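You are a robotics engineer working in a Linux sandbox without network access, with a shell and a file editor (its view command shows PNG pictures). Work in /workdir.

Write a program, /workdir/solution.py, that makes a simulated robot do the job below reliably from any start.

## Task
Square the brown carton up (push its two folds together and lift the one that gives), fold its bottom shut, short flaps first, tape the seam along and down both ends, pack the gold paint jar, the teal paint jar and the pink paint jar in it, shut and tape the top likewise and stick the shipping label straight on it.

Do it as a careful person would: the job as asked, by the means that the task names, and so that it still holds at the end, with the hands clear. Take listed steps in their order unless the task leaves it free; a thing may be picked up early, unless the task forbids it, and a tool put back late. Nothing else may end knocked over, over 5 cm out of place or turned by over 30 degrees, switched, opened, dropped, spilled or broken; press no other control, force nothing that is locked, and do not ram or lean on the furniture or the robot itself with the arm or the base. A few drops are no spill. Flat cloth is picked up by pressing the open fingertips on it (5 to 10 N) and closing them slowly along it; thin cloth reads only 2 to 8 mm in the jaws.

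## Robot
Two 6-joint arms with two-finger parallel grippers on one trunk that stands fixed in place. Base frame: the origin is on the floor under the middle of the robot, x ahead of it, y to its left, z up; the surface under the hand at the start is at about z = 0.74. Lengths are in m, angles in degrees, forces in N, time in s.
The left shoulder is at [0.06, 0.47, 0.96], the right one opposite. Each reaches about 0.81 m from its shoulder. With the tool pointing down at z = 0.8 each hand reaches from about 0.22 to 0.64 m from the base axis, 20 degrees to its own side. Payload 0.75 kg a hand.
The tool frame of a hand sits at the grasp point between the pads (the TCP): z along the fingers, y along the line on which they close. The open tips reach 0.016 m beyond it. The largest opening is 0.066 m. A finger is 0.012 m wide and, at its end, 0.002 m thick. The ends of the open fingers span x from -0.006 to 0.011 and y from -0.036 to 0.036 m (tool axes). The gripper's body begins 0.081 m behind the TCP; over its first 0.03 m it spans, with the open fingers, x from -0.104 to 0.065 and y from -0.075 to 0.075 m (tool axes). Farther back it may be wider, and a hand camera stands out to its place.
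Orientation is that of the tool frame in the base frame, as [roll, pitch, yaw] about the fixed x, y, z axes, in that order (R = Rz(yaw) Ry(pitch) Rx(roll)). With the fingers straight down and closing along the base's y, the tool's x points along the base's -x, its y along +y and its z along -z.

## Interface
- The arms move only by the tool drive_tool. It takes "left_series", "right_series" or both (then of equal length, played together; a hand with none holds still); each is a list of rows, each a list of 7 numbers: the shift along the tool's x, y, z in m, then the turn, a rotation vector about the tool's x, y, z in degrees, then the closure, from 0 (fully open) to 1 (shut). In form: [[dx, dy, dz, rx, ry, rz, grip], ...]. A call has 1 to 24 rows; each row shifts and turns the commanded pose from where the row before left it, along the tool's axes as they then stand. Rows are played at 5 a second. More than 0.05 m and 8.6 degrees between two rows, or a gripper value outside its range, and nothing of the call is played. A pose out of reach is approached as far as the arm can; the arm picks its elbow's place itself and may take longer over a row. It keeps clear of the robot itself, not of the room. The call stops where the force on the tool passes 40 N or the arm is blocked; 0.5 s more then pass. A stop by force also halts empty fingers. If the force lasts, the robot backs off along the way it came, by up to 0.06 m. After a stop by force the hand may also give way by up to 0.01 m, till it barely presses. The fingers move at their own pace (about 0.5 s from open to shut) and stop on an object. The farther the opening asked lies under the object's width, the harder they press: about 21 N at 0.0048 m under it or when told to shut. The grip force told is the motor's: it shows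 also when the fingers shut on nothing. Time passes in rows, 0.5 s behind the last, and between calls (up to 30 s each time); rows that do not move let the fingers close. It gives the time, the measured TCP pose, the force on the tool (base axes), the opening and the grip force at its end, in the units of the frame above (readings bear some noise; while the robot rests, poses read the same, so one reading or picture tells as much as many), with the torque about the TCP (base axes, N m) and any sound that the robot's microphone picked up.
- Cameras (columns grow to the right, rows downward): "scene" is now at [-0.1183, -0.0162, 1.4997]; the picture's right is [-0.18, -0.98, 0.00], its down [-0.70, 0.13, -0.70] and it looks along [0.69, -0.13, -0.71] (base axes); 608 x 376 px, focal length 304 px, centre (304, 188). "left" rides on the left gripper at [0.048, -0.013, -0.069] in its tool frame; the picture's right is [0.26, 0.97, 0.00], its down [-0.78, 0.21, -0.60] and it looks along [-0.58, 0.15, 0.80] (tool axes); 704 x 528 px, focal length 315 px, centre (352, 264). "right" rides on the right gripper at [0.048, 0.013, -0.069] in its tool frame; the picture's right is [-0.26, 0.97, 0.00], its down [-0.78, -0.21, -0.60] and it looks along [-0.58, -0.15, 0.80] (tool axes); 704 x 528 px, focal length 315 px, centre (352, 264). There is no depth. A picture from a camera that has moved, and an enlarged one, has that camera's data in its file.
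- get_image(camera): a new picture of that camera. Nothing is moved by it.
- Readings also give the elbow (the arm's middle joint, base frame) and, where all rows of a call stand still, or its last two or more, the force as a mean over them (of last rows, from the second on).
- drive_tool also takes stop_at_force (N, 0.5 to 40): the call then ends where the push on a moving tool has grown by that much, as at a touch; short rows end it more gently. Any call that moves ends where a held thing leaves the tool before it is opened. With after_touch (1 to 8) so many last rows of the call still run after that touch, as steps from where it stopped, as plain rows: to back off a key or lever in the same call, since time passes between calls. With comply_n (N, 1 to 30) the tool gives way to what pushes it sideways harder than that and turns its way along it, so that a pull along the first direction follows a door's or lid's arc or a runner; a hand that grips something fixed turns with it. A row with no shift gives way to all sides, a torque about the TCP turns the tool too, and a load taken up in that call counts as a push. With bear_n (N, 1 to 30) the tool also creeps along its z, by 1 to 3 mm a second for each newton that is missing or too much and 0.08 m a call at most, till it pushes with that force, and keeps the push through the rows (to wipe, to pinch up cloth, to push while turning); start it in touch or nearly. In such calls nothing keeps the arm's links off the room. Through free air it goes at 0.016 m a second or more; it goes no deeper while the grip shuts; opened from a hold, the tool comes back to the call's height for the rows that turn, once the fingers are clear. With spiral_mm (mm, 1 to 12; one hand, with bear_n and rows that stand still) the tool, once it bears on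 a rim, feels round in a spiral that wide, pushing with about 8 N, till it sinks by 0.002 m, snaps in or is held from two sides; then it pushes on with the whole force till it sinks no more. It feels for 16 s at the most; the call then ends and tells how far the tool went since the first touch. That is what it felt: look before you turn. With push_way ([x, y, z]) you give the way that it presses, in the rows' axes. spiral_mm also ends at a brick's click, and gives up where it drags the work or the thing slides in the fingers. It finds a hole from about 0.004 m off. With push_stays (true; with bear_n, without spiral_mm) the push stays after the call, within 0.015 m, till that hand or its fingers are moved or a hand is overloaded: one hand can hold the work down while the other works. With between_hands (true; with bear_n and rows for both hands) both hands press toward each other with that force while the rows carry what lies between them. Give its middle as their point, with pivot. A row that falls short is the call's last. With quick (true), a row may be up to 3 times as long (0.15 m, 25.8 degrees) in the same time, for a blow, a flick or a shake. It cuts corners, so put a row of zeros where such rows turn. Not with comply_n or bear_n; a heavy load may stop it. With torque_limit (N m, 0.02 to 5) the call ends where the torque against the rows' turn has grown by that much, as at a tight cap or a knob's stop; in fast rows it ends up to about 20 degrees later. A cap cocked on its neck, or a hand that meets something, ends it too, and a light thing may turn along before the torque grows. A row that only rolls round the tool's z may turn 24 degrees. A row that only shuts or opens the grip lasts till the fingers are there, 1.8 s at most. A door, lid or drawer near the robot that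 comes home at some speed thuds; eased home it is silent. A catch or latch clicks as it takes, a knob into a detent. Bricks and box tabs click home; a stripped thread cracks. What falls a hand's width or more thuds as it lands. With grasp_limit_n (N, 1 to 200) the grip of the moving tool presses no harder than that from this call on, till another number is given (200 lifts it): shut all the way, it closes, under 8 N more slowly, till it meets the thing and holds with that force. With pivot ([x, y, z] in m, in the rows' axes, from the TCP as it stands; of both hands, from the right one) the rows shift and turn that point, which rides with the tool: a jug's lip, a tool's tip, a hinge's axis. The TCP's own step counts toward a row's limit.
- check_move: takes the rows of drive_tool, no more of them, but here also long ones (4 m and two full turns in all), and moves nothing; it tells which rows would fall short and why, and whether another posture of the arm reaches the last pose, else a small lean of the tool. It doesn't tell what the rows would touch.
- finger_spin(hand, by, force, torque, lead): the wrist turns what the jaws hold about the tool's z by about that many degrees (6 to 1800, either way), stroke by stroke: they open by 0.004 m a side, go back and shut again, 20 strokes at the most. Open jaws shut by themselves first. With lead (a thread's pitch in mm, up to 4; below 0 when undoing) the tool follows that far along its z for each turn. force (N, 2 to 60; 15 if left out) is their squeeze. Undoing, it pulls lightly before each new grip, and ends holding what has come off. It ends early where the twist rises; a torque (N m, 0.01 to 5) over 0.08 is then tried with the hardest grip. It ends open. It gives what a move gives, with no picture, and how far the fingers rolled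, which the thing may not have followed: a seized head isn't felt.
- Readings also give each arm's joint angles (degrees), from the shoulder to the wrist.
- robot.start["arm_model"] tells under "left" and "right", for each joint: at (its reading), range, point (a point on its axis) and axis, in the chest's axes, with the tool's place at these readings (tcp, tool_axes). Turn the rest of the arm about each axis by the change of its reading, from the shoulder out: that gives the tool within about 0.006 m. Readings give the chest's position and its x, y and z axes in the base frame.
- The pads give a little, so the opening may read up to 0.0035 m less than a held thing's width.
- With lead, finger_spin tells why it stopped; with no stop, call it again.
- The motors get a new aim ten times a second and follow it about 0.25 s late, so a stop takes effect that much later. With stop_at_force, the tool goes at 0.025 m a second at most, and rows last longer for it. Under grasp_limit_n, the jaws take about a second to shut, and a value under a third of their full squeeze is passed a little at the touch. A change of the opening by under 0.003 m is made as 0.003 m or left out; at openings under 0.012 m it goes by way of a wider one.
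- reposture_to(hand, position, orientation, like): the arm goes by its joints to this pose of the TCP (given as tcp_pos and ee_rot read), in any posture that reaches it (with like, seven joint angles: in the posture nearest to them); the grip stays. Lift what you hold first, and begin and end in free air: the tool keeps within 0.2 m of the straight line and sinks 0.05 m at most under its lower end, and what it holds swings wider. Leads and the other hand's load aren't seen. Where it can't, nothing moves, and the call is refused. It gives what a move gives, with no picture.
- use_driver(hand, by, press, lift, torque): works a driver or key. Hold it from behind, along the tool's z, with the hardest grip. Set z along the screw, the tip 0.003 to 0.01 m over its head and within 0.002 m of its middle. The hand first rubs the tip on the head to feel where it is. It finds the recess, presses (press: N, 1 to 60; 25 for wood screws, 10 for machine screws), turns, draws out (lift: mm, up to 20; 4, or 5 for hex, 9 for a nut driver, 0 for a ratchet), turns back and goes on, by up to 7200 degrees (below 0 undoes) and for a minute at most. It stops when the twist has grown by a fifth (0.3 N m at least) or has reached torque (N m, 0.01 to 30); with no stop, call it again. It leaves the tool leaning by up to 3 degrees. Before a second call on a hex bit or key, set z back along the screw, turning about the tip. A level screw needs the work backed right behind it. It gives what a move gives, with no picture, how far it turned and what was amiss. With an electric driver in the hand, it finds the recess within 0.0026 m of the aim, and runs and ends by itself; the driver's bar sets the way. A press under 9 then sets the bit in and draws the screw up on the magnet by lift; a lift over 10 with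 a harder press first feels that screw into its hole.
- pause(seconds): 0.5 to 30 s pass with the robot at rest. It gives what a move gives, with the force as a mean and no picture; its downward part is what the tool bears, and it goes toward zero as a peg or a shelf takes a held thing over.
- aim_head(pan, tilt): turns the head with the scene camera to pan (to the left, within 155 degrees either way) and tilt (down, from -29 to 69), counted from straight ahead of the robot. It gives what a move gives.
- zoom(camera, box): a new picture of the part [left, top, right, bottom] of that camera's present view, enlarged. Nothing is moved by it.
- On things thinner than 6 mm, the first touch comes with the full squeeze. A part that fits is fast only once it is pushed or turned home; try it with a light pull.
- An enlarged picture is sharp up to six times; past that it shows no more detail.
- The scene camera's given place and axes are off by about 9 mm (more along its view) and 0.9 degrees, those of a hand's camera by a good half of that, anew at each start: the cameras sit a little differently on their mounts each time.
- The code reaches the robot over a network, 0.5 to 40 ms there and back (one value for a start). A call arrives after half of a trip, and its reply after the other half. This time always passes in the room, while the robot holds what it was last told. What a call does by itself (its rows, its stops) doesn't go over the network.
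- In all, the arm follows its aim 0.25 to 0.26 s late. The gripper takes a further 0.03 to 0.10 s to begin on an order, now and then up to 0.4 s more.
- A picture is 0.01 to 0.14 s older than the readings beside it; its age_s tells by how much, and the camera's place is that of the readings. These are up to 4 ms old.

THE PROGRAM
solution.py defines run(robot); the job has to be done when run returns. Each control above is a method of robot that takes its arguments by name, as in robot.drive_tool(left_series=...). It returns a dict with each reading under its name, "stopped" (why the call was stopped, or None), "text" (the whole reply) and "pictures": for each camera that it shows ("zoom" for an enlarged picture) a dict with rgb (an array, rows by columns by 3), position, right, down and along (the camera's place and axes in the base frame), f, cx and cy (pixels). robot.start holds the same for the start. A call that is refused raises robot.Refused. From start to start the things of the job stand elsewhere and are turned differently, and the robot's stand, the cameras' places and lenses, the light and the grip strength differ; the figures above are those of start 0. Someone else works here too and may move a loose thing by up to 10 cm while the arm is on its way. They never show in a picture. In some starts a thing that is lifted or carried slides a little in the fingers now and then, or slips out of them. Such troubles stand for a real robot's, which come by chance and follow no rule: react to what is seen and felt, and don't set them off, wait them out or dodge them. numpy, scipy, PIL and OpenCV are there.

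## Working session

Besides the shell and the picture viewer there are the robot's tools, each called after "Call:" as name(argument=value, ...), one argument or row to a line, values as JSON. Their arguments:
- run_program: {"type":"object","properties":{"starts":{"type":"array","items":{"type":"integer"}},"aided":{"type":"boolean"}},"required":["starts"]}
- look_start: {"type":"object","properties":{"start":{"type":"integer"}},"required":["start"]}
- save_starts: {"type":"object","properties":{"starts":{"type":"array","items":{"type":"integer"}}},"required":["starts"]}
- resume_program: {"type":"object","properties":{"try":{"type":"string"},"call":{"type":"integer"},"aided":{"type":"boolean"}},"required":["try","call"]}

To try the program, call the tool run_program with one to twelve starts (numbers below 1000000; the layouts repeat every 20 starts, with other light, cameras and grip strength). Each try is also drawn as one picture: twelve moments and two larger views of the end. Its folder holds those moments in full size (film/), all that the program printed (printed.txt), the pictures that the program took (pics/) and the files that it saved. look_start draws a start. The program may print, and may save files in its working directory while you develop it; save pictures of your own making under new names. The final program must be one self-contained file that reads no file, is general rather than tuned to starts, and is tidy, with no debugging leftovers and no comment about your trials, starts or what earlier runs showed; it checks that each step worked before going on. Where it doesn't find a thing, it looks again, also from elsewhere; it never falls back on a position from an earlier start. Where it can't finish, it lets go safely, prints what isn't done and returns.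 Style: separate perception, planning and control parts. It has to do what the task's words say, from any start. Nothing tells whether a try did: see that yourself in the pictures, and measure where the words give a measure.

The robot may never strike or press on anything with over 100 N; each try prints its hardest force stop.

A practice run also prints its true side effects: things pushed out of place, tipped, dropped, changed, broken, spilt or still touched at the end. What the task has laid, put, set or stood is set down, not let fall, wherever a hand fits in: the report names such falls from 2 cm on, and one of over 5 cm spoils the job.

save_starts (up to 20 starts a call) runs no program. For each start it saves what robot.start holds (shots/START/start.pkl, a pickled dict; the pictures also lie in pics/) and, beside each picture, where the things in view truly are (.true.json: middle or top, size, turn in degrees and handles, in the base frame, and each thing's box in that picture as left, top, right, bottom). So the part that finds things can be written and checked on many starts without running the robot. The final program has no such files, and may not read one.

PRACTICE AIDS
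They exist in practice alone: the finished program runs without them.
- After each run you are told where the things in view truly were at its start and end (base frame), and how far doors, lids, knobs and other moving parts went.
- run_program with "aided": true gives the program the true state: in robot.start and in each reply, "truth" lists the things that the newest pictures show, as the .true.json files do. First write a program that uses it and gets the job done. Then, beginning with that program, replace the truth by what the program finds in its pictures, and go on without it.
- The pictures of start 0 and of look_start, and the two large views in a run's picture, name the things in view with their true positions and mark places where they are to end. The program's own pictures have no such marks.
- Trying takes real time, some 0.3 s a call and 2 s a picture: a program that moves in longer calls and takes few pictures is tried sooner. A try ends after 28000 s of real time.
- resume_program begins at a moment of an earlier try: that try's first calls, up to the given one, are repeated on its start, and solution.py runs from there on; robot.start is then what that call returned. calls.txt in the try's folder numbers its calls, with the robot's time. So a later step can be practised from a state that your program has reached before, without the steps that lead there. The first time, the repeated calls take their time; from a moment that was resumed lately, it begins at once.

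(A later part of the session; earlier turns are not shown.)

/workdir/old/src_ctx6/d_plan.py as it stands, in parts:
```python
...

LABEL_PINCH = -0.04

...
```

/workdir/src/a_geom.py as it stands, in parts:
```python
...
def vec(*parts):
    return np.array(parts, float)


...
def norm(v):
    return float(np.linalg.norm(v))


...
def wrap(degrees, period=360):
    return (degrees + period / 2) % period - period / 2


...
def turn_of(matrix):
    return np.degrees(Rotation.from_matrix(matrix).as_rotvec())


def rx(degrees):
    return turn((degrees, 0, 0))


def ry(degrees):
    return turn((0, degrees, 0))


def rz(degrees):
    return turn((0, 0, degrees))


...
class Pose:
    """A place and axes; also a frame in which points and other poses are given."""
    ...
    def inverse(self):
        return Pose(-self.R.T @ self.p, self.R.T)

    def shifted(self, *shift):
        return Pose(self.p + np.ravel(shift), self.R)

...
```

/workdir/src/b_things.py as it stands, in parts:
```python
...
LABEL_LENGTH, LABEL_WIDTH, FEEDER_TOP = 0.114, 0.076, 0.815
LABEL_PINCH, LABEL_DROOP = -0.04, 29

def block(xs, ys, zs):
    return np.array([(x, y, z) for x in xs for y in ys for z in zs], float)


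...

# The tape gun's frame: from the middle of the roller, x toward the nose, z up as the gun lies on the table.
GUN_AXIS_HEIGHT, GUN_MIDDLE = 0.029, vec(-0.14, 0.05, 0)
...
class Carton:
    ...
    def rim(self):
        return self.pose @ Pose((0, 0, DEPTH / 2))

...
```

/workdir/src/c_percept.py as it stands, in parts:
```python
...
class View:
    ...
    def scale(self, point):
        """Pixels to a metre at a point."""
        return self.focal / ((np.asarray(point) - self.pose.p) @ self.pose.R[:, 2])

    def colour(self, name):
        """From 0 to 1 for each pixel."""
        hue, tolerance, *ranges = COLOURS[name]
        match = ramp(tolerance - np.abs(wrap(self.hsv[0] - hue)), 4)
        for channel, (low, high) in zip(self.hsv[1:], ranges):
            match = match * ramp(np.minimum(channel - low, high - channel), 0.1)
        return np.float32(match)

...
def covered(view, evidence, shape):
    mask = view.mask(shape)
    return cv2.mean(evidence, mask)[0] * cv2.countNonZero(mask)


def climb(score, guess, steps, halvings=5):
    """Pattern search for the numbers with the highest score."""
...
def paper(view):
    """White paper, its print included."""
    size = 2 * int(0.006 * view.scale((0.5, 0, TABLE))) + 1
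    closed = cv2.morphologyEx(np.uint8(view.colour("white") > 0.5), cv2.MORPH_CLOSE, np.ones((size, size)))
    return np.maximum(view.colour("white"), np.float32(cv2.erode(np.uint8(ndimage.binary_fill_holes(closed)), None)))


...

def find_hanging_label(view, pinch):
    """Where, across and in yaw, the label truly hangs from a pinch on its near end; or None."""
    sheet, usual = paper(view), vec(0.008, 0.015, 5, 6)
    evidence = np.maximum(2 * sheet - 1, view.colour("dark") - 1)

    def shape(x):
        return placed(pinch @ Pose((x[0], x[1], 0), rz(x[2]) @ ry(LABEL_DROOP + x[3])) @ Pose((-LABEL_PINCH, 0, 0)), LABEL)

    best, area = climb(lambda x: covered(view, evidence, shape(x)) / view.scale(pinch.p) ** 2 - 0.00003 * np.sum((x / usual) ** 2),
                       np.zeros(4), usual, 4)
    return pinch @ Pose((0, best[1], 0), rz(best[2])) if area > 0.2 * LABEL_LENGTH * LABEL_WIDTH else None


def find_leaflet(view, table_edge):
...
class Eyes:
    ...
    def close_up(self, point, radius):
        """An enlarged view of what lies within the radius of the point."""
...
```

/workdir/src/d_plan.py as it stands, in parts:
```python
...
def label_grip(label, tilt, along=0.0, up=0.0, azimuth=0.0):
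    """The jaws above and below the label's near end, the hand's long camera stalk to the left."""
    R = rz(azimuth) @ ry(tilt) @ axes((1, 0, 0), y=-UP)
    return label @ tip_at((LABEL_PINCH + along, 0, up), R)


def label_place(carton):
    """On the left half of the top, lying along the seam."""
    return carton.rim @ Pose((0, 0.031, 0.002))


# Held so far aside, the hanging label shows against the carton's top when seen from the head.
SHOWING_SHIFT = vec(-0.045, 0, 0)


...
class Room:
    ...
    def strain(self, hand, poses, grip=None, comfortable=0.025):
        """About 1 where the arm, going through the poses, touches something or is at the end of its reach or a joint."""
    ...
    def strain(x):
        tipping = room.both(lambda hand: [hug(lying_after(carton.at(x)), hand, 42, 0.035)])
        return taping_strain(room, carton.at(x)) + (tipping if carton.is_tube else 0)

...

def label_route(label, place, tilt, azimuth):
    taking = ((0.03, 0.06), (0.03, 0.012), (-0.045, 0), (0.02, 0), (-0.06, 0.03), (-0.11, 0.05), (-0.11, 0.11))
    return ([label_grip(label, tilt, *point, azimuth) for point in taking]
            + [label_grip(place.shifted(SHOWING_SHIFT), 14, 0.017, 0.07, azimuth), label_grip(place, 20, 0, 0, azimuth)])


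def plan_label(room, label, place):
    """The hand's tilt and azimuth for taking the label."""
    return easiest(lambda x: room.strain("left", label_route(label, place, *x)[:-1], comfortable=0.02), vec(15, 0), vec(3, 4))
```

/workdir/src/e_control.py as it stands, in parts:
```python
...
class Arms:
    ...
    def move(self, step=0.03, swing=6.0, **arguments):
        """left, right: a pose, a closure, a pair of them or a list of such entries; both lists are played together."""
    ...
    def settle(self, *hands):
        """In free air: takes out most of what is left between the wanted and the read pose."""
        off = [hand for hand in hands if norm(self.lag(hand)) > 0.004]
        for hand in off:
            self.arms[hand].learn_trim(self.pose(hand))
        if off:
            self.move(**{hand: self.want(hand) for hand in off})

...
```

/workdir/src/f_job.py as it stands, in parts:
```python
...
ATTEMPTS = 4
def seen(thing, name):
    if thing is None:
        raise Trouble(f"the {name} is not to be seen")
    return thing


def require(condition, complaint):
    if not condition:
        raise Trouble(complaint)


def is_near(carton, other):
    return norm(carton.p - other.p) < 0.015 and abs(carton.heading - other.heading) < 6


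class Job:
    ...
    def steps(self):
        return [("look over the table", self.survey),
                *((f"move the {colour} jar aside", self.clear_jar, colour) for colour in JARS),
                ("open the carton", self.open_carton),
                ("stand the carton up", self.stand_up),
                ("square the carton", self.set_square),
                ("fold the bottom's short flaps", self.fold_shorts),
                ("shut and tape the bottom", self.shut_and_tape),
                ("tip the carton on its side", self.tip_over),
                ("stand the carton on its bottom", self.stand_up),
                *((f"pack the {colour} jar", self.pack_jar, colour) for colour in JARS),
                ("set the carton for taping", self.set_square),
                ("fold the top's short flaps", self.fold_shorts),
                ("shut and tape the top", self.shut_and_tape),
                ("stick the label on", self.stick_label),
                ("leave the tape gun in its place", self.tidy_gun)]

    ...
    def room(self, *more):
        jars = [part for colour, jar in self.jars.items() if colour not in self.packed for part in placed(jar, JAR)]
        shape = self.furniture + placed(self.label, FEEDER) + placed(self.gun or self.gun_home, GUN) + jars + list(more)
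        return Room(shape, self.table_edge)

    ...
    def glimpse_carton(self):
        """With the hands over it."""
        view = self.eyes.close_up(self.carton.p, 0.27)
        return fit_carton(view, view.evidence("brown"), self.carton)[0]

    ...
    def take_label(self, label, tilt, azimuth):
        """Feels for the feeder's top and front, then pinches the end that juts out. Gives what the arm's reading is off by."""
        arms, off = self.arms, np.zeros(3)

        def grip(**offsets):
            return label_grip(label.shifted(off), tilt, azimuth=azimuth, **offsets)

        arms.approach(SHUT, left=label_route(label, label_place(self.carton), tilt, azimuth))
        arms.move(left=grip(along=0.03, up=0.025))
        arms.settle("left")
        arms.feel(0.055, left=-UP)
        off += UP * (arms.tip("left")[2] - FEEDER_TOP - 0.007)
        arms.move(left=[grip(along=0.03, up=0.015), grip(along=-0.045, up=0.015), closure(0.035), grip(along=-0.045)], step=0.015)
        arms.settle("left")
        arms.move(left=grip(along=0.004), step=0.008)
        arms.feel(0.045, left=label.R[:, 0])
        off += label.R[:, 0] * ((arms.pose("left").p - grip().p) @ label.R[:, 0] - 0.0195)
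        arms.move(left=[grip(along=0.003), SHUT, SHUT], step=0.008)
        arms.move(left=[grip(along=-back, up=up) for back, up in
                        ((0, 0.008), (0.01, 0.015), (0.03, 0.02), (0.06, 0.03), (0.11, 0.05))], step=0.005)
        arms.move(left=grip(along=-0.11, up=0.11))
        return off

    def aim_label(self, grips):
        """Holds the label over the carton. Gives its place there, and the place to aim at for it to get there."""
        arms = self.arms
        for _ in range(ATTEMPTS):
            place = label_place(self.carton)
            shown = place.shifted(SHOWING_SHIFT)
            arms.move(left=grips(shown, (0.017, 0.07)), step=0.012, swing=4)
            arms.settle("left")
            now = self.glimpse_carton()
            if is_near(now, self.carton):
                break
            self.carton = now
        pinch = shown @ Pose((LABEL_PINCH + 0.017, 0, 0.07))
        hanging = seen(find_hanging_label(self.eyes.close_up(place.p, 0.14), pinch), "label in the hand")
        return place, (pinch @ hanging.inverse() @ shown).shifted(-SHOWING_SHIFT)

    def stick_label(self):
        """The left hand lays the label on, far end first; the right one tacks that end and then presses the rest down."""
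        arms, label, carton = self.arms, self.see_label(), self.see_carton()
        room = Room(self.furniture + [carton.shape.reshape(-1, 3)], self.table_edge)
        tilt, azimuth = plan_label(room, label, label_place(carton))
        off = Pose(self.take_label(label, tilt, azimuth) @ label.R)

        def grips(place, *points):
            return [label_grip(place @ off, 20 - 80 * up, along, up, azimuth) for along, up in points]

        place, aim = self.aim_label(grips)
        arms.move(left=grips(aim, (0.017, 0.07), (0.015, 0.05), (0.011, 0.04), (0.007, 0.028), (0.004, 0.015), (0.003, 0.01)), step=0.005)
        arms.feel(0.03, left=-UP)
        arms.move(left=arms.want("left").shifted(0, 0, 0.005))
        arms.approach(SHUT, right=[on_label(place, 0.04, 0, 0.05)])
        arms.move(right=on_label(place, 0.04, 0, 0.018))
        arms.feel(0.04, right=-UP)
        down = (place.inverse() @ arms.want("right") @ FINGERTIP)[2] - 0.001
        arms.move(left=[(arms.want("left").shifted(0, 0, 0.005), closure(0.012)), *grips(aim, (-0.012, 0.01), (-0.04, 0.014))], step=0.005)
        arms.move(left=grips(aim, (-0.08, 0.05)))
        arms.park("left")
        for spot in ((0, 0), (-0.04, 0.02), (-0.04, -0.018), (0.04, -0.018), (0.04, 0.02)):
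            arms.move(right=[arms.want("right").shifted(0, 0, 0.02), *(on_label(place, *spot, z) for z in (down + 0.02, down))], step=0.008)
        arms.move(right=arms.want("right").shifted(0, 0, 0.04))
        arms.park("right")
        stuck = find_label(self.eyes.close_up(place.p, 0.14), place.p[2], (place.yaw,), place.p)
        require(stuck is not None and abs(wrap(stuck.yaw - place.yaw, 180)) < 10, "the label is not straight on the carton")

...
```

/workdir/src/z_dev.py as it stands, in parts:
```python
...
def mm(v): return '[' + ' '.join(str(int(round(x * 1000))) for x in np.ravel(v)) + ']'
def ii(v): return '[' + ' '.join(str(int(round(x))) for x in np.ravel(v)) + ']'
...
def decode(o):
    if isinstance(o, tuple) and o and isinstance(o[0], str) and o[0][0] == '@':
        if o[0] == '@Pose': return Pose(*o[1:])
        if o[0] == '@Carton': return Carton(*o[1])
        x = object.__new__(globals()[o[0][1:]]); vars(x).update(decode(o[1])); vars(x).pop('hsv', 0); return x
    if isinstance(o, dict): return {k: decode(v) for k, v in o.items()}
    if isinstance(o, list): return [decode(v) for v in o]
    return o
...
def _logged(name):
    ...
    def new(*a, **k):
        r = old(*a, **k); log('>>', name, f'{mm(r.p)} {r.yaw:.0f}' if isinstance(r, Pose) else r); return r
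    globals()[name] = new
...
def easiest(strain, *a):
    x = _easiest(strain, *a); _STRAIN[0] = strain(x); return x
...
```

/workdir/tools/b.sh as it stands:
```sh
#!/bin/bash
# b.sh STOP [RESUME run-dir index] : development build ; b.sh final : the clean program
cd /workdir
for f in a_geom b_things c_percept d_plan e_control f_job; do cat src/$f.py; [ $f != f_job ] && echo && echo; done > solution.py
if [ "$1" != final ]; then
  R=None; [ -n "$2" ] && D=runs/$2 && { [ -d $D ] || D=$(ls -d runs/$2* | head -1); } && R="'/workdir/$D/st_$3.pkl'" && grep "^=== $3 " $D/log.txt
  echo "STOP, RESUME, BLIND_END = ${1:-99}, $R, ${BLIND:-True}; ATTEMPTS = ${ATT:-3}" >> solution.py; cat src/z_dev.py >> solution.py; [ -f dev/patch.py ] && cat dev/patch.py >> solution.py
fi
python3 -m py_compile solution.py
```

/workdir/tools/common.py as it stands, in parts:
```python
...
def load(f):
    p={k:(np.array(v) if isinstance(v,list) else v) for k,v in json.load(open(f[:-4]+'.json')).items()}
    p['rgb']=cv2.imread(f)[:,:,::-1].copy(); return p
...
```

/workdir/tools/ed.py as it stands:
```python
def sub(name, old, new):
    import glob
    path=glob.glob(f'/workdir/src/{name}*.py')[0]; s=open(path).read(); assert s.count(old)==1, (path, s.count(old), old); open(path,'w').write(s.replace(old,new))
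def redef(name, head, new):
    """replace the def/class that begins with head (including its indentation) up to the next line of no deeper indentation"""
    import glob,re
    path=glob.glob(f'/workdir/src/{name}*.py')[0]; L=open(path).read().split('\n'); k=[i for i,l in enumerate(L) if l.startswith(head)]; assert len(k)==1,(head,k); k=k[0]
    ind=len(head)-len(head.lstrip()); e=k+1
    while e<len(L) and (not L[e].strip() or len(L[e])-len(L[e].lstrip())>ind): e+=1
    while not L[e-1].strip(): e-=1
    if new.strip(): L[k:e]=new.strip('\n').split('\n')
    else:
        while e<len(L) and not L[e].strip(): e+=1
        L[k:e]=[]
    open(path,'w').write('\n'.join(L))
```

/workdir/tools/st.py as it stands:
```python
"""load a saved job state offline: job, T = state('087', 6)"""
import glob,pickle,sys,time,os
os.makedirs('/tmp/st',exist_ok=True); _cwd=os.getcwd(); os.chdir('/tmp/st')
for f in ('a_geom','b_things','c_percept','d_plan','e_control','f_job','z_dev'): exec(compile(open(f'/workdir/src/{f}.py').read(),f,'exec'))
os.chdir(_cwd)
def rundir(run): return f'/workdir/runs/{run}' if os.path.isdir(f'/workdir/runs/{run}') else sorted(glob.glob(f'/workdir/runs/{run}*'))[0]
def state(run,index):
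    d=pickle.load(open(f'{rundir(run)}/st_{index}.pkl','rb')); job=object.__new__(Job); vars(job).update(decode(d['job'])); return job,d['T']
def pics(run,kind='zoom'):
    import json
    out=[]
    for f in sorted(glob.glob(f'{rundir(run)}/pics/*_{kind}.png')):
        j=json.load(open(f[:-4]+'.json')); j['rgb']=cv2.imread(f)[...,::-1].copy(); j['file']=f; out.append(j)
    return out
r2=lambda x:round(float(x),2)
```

View /tmp/m.png

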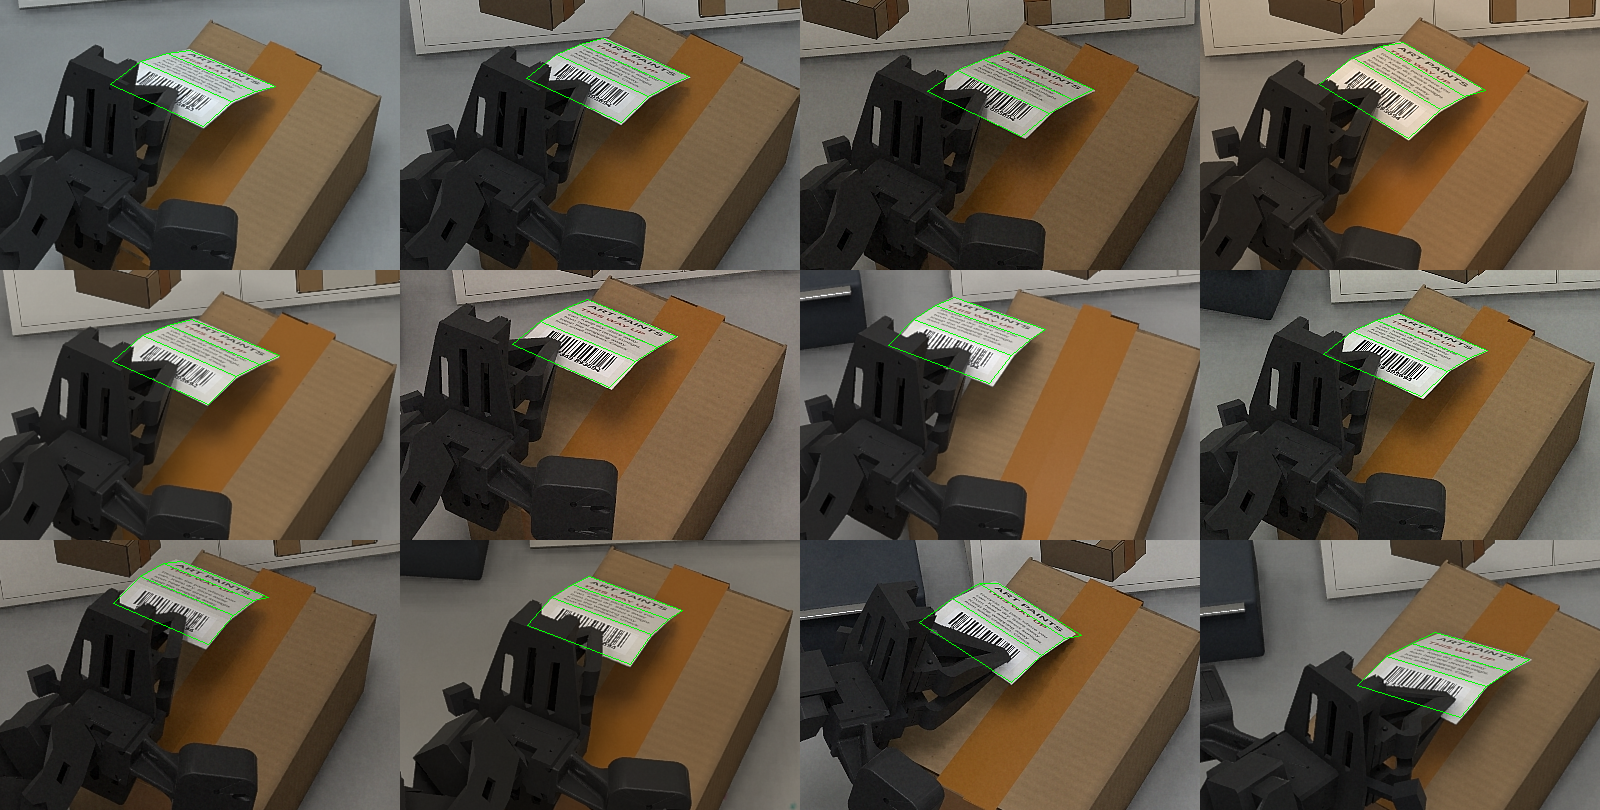

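```bash
cd /workdir && python3 - <<'EOF'
exec(open('tools/ed.py').read())
sub('b_','LABEL_PINCH, LABEL_DROOP = -0.04, 29','LABEL_PINCH = -0.04')
sub('b_','''# The tape gun's frame:''','''
def drooping_label(pinch, sag):
    """The label as it hangs, in three pieces, from a pinch on its near end."""
    piece = block((0, LABEL_LENGTH / 3), (-LABEL_WIDTH / 2, LABEL_WIDTH / 2), (0,))
    frame = pinch @ Pose((0, 0, 0), ry(15 + sag)) @ Pose((-LABEL_LENGTH / 2 - LABEL_PINCH, 0, 0))
    shape = []
    for bend in (15, 6, 0):
        shape.append(frame @ piece)
        frame = frame @ Pose((LABEL_LENGTH / 3, 0, 0), ry(bend))
    return shape


# The tape gun's frame:''')
redef('c_','def find_hanging_label','''
def find_hanging_label(view, pinch):
    """How far the label's pinched end is off across, in yaw and in roll, as a pose in the pinch's frame; or None."""
    sheet, usual = paper(view), vec(0.008, 0.015, 5, 5, 3)
    evidence = np.maximum(2 * sheet - 1, view.colour("dark") - 1)

    def score(x):
        shape = drooping_label(pinch @ Pose((x[0], x[1], 0), rz(x[2]) @ rx(x[3])), x[4])
        return covered(view, evidence, shape) / view.scale(pinch.p) ** 2 - 0.00001 * np.sum((x / usual) ** 2)

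    best, area = climb(score, np.zeros(5), usual, 4)
    return Pose((0, best[1], 0), rz(best[2]) @ rx(best[3])) if area > 0.2 * LABEL_LENGTH * LABEL_WIDTH else None
''')
sub('d_','''# Held so far aside, the hanging label shows against the carton's top when seen from the head.
SHOWING_SHIFT = vec(-0.045, 0, 0)
''','''def label_shown(carton):
    """Held so far aside, the hanging label shows against the carton's top when seen from the head."""
    return label_place(carton).shifted(-0.045, 0, 0)


def label_pinch(place, along=0.017, up=0.07):
    return place @ Pose((LABEL_PINCH + along, 0, up))


def laying(place, correction, azimuth, along=0.017, up=0.07):
    """The hand that holds the label over its place; it tilts more as it comes down."""
    return label_grip(label_pinch(place, along, up) @ correction, 20 - 80 * up, -LABEL_PINCH, 0, azimuth)
''')
redef('d_','def label_route','''
def label_route(label, carton, tilt, azimuth):
    taking = ((0.03, 0.06), (0.03, 0.012), (-0.045, 0), (0.02, 0), (-0.06, 0.03), (-0.11, 0.05), (-0.11, 0.11))
    return ([label_grip(label, tilt, *point, azimuth) for point in taking]
            + [laying(label_shown(carton), Pose((0, 0, 0)), azimuth), label_grip(label_place(carton), 20, 0, 0, azimuth)])
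''')
redef('d_','def plan_label','''
def plan_label(room, label, carton):
    """The hand's tilt and azimuth for taking the label."""
    return easiest(lambda x: room.strain("left", label_route(label, carton, *x)[:-1], comfortable=0.02), vec(15, 0), vec(3, 4))
''')
sub('f_','label_route(label, label_place(self.carton), tilt, azimuth)','label_route(label, self.carton, tilt, azimuth)')
redef('f_','    def aim_label','''
    def aim_label(self, correction, azimuth):
        """Holds the label over the carton and sets it straight by eye. Gives the correction to the hand's pose for that."""
        for _ in range(ATTEMPTS):
            shown = label_shown(self.carton)
            self.arms.move(left=laying(shown, correction, azimuth), step=0.012, swing=4)
            self.arms.settle("left")
            carton = self.glimpse_carton()
            if not is_near(carton, self.carton):
                self.carton = carton
                continue
            miss = seen(find_hanging_label(self.eyes.close_up(carton.rim.p, 0.14), label_pinch(shown)), "label in the hand")
            correction = miss.inverse() @ correction
            if norm(miss.p) < 0.005 and norm(turn_of(miss.R)) < 3.5:
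                break
        return correction
''')
sub('f_','''        tilt, azimuth = plan_label(room, label, label_place(carton))
        off = Pose(self.take_label(label, tilt, azimuth) @ label.R)

        def grips(place, *points):
            return [label_grip(place @ off, 20 - 80 * up, along, up, azimuth) for along, up in points]

        place, aim = self.aim_label(grips)
        arms.move(left=grips(aim, (0.017, 0.07), (0.015, 0.05), (0.011, 0.04), (0.007, 0.028), (0.004, 0.015), (0.003, 0.01)), step=0.005)
''','''        tilt, azimuth = plan_label(room, label, carton)
        correction = self.aim_label(Pose(self.take_label(label, tilt, azimuth) @ label.R), azimuth)
        place = label_place(self.carton)

        def grips(*points):
            return [laying(place, correction, azimuth, *point) for point in points]

        arms.move(left=grips((0.017, 0.07), (0.015, 0.05), (0.011, 0.04), (0.007, 0.028), (0.004, 0.015), (0.003, 0.01)), step=0.005)
''')
sub('f_','*grips(aim, (-0.012, 0.01), (-0.04, 0.014))]','*grips((-0.012, 0.01), (-0.04, 0.014))]')
sub('f_','grips(aim, (-0.08, 0.05))','grips((-0.08, 0.05))')
sub('f_','''        require(stuck is not None and abs(wrap(stuck.yaw - place.yaw, 180)) < 10, "the label is not straight on the carton")''',
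'''        require(stuck is not None and abs(wrap(stuck.yaw - place.yaw, 180)) < 10 and norm(stuck.p - place.p) < 0.02,
                "the label is not straight on the carton")''')
sub('z_','''f'{mm(r.p)} {r.yaw:.0f}' if isinstance(r, Pose)''','''f'{mm(r.p)} {r.yaw:.0f} {ii(turn_of(r.R))}' if isinstance(r, Pose)''')
EOF
cat > /tmp/hl3.py <<'EOF'
exec(open('tools/st.py').read())
data=[(r,decode(v),decode(p),t) for r,v,p,t in pickle.load(open('/tmp/hl.pkl','rb'))]
for r,v,pinch,t in data:
    m=find_hanging_label(v,pinch); ty=wrap(t['yaw']+90-pinch.yaw,180); tp=pinch.inverse()@t['centre']
    print(r,'true yaw %.1f y %.0f'%(ty,tp[1]*1000), mm(m.p), np.round(turn_of(m.R),1))
EOF
python3 /tmp/hl3.py; ATT=3 BLIND=False tools/b.sh 99 104_start62 17
```

```text
103_start31 true yaw -1.8 y 3 [0 2 0] [-2.5  0.1 -2.5]
103_start32 true yaw -0.2 y -1 [0 0 0] [-1.9  0.   0. ]
104_start43 true yaw -1.1 y -3 [0 -4 0] [-3.1  0.1 -1.9]
104_start44 true yaw -1.1 y -4 [0 -8 0] [ 2.2 -0.  -0.9]
104_start52 true yaw -0.4 y 1 [0 1 0] [-1.9  0.  -0.6]
104_start54 true yaw -0.2 y -1 [0 -1 0] [-1.2  0.  -0.9]
104_start55 true yaw 5.4 y 20 [0 14 0] [1.6 0.1 4.4]
104_start56 true yaw -0.9 y -6 [0 -5 0] [-0.3  0.   0. ]
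104_start57 true yaw -0.1 y 4 [0 5 0] [2.5 0.  0.3]
104_start59 true yaw -1.0 y -2 [0 -4 0] [ 1.6 -0.  -1.2]
104_start60 true yaw -4.2 y 9 [0 0 0] [ 8.7 -0.2 -2.5]
106_start62 true yaw 2.9 y -6 [0 -5 0] [-9.7 -0.4  4.4]
=== 17 stick the label on (after call 530, t=1058.2, real 1612)
```

Call:
resume_program(
  try="runs/104_start62",
  call=530,
  aided=true,
)

```text
start 62: the program ran to its end; ended at 1189 s after 85 calls; force stops 0; side effects: none; picture: runs/107_start62/film.png
truly, at the start (base frame, m): brown carton middle [0.378, -0.175, 0.742], turned -90.0 degrees; gold paint jar middle [0.423, 0.154, 0.772], turned 150.0 degrees; brown carton inside top [0.336, -0.175, 0.818], turned -90.0 degrees; teal paint jar middle [0.307, 0.054, 0.772], turned 155.0 degrees; pink paint jar middle [0.405, -0.013, 0.772], turned -124.0 degrees; shipping label middle [0.52, 0.08, 0.815], turned -90.0 degrees; brown carton back wall middle [0.378, -0.325, 0.751], turned to 178.0 degrees (shut 90.0, open 0.0); brown carton back top flap middle [0.464, -0.325, 0.751], turned to 0.0 degrees (shut 90.0, open 0.0); brown carton left wall middle [0.378, -0.14, 0.748], turned to 2.0 degrees (shut 90.0, open 0.0); brown carton front top flap middle [0.464, -0.175, 0.742], turned to 0.0 degrees (shut 90.0, open 0.0); brown carton back bottom flap middle [0.292, -0.325, 0.751], turned to 0.0 degrees (shut 90.0, open 0.0); brown carton left top flap middle [0.46, -0.14, 0.748], turned to 0.0 degrees (shut 90.0, open 0.0); label feeder middle [0.546, 0.08, 0.777], turned -90.0 degrees; brown carton front bottom flap middle [0.292, -0.175, 0.742], turned to 0.0 degrees (shut 90.0, open 0.0); brown carton left bottom flap middle [0.296, -0.14, 0.748], turned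 to 0.0 degrees (shut 90.0, open 0.0); purple t-shirt middle [0.349, 0.303, 0.761], its own corners (two of the hem, then the upper outer ends) [[0.306, 0.295, 0.745], [0.292, 0.322, 0.742], [0.335, 0.258, 0.741], [0.292, 0.376, 0.741]], the middle of its top edge [0.388, 0.292, 0.746], 27% lying open
truly, at the end (base frame, m): brown carton middle [0.413, -0.061, 0.79], turned -41.0 degrees; shipping label middle [0.384, -0.096, 0.84], turned -130.0 degrees
truly, parts that move: brown carton back wall turns from 90 (shut) to 0 (open) degrees: 178 at the start, 90.7 to 178 on the way, 90.8 at the end; brown carton back top flap turns from 90 (shut) to 0 (open) degrees: 0 at the start, 0 to 90.6 on the way, 90.3 at the end; brown carton left wall turns from 90 (shut) to 0 (open) degrees: 2 at the start, 2 to 89.3 on the way, 89.2 at the end; brown carton front top flap turns from 90 (shut) to 0 (open) degrees: 0 at the start, 0 to 91 on the way, 91 at the end; brown carton back bottom flap turns from 90 (shut) to 0 (open) degrees: 0 at the start, 0 to 0 on the way, 0 at the end; brown carton left top flap turns from 90 (shut) to 0 (open) degrees: 0 at the start, 0 to 102.4 on the way, 102 at the end; brown carton front bottom flap turns from 90 (shut) to 0 (open) degrees: 0 at the start, 0 to 0 on the way, 0 at the end; brown carton left bottom flap turns from 90 (shut) to 0 (open) degrees: 0 at the start, 0 to 0 on the way, 0 at the end
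```

```bash
cd /workdir && grep -A60 aim_label runs/107_start62/log.txt | cut -c1-170 | awk 'NR<=12 || NR>40'
```

```text
#572 aim_label:2053 |l p[315 -77 911] e[-1 1 1] F[-4 10 3] w0.0  label[-26 -4 98]rel yaw3 tilt31 z[859 916]
#574 glimpse_carton:1575 zoom scene
#576 aim_label:2059 zoom scene
>> find_hanging_label [0 -5 0] 4 [-10 0 4]
#577 aim_label:2053 |l p[318 -74 911] e[-2 0 -1] F[3 -10 -7] w0.0  label[-24 2 102]rel yaw-1 tilt29 z[867 916]
#579 glimpse_carton:1575 zoom scene
#581 aim_label:2059 zoom scene
>> find_hanging_label [0 2 0] -0 [-1 0 0]
#582 stick_label:2076 |l p[352 -66 852] e[-1 1 -1] F[1 0 5] w0.0  label[1 31 58]rel yaw1 tilt7 z[839 858]
#583 stick_label:2077 |l p[352 -66 852] e[-1 1 1] F[0 6 5] w0.0  label[1 31 58]rel yaw1 tilt6 z[839 857]
#584 stick_label:2077 |l p[352 -66 851] e[-1 1 3] F[-3 6 7] w0.0  label[1 31 58]rel yaw1 tilt6 z[839 857]
#585 stick_label:2077 |l p[352 -67 851] e[-1 0 4] F[-5 12 8] w0.0  label[2 31 58]rel yaw1 tilt5 z[839 857]
=== 18 leave the tape gun in its place (after call 615, t=1188.3, real 178)
=== 19 END (after call 615, t=1188.3, real 178)
```

```bash
cd /workdir && tail -8 runs/107_start62/log.txt | cut -c1-170; python3 - <<'EOF'
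exec(open('tools/ed.py').read())
sub('f_','''                ("stick the label on", self.stick_label),
                ("leave the tape gun in its place", self.tidy_gun)]''','''                ("stick the label on", self.stick_label),
                ("leave the tape gun in its place", self.tidy_gun)]''')
EOF
ATT=3 BLIND=False tools/b.sh 99; cat tools/l.sh tools/c.sh; ls dev
```

```text
#609 stick_label:2087 |r p[400 -143 857] e[1 0 7] F[1 -3 14] w0.0 || C[362 -120 790] hrt[48 0 0] sk-1 btf=90 ftf=91 ltf=102 rtf=102 label[0 32 50]rel yaw1 tilt1 z[839 840
#610 stick_label:2087 |r p[424 -114 857] e[0 1 7] F[-2 -4 12] w0.0 || C[364 -119 790] hrt[49 0 0] sk-1 btf=90 ftf=91 ltf=102 rtf=102 label[-1 32 50]rel yaw1 tilt1 z[839 8
#611 stick_label:2088 |r p[424 -115 889] e[0 0 -1] F[0 0 -7] w0.0 || C[363 -119 790] hrt[49 0 0] sk-1 btf=90 ftf=91 ltf=102 rtf=102 label[0 31 50]rel yaw1 tilt1 z[839 841
#612 stick_label:2089 |r p[353 -659 1241] e[1 1 -2] F[7 -6 8] w0.0 ||  label[0 31 50]rel yaw1 tilt1 z[839 841]
#615 stick_label:2090 zoom scene
>> find_label [383 -94 842] -40 [0 0 -40]
=== 18 leave the tape gun in its place (after call 615, t=1188.3, real 178)
=== 19 END (after call 615, t=1188.3, real 178)
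#!/bin/bash
# l.sh run [step regexp] [grep] : condensed log; run = NNN or NNN_startS
cd /workdir; R=runs/$1; [ -d $R ] || R=$(ls -d runs/$1* | head -1)
awk -v s="^=== (${2:-[0-9]+}) " '/^===/{on=($0~s)||/END|GAVE|CRASH/} on' $R/log.txt | grep -vE "zoom|get_image|plan_shove" | grep -E "${3:-.}" | sed -E 's/ +$//; s/ +/ /g; s/ w(66.[01]|65.[58]|0.0)//g' | cut -c1-${W:-230}
#!/bin/bash
# c.sh run stepregex [grep] : log with runs of feel-steps and travel collapsed
W=${W:-200} /workdir/tools/l.sh "$1" "$2" "$3" | grep -vE "let_go|p\[-?[0-9]+ -?[0-9]+ 1[12][0-9]{2}\].*(\|\| *)?$" | sed -E 's/ [a-z_]+:([0-9]+)/ :\1/' | awk '{k=$2; if(k==p&&k~/^:/){h=$0;n++} else {if(n)print h; n=0; print}; p=k} END{if(n)print h}'
common.py
lib.py
opening.py
patch.py
run.py
x.py
```

```bash
cd /workdir && cat dev/patch.py | head
```

```text
(no output)
```

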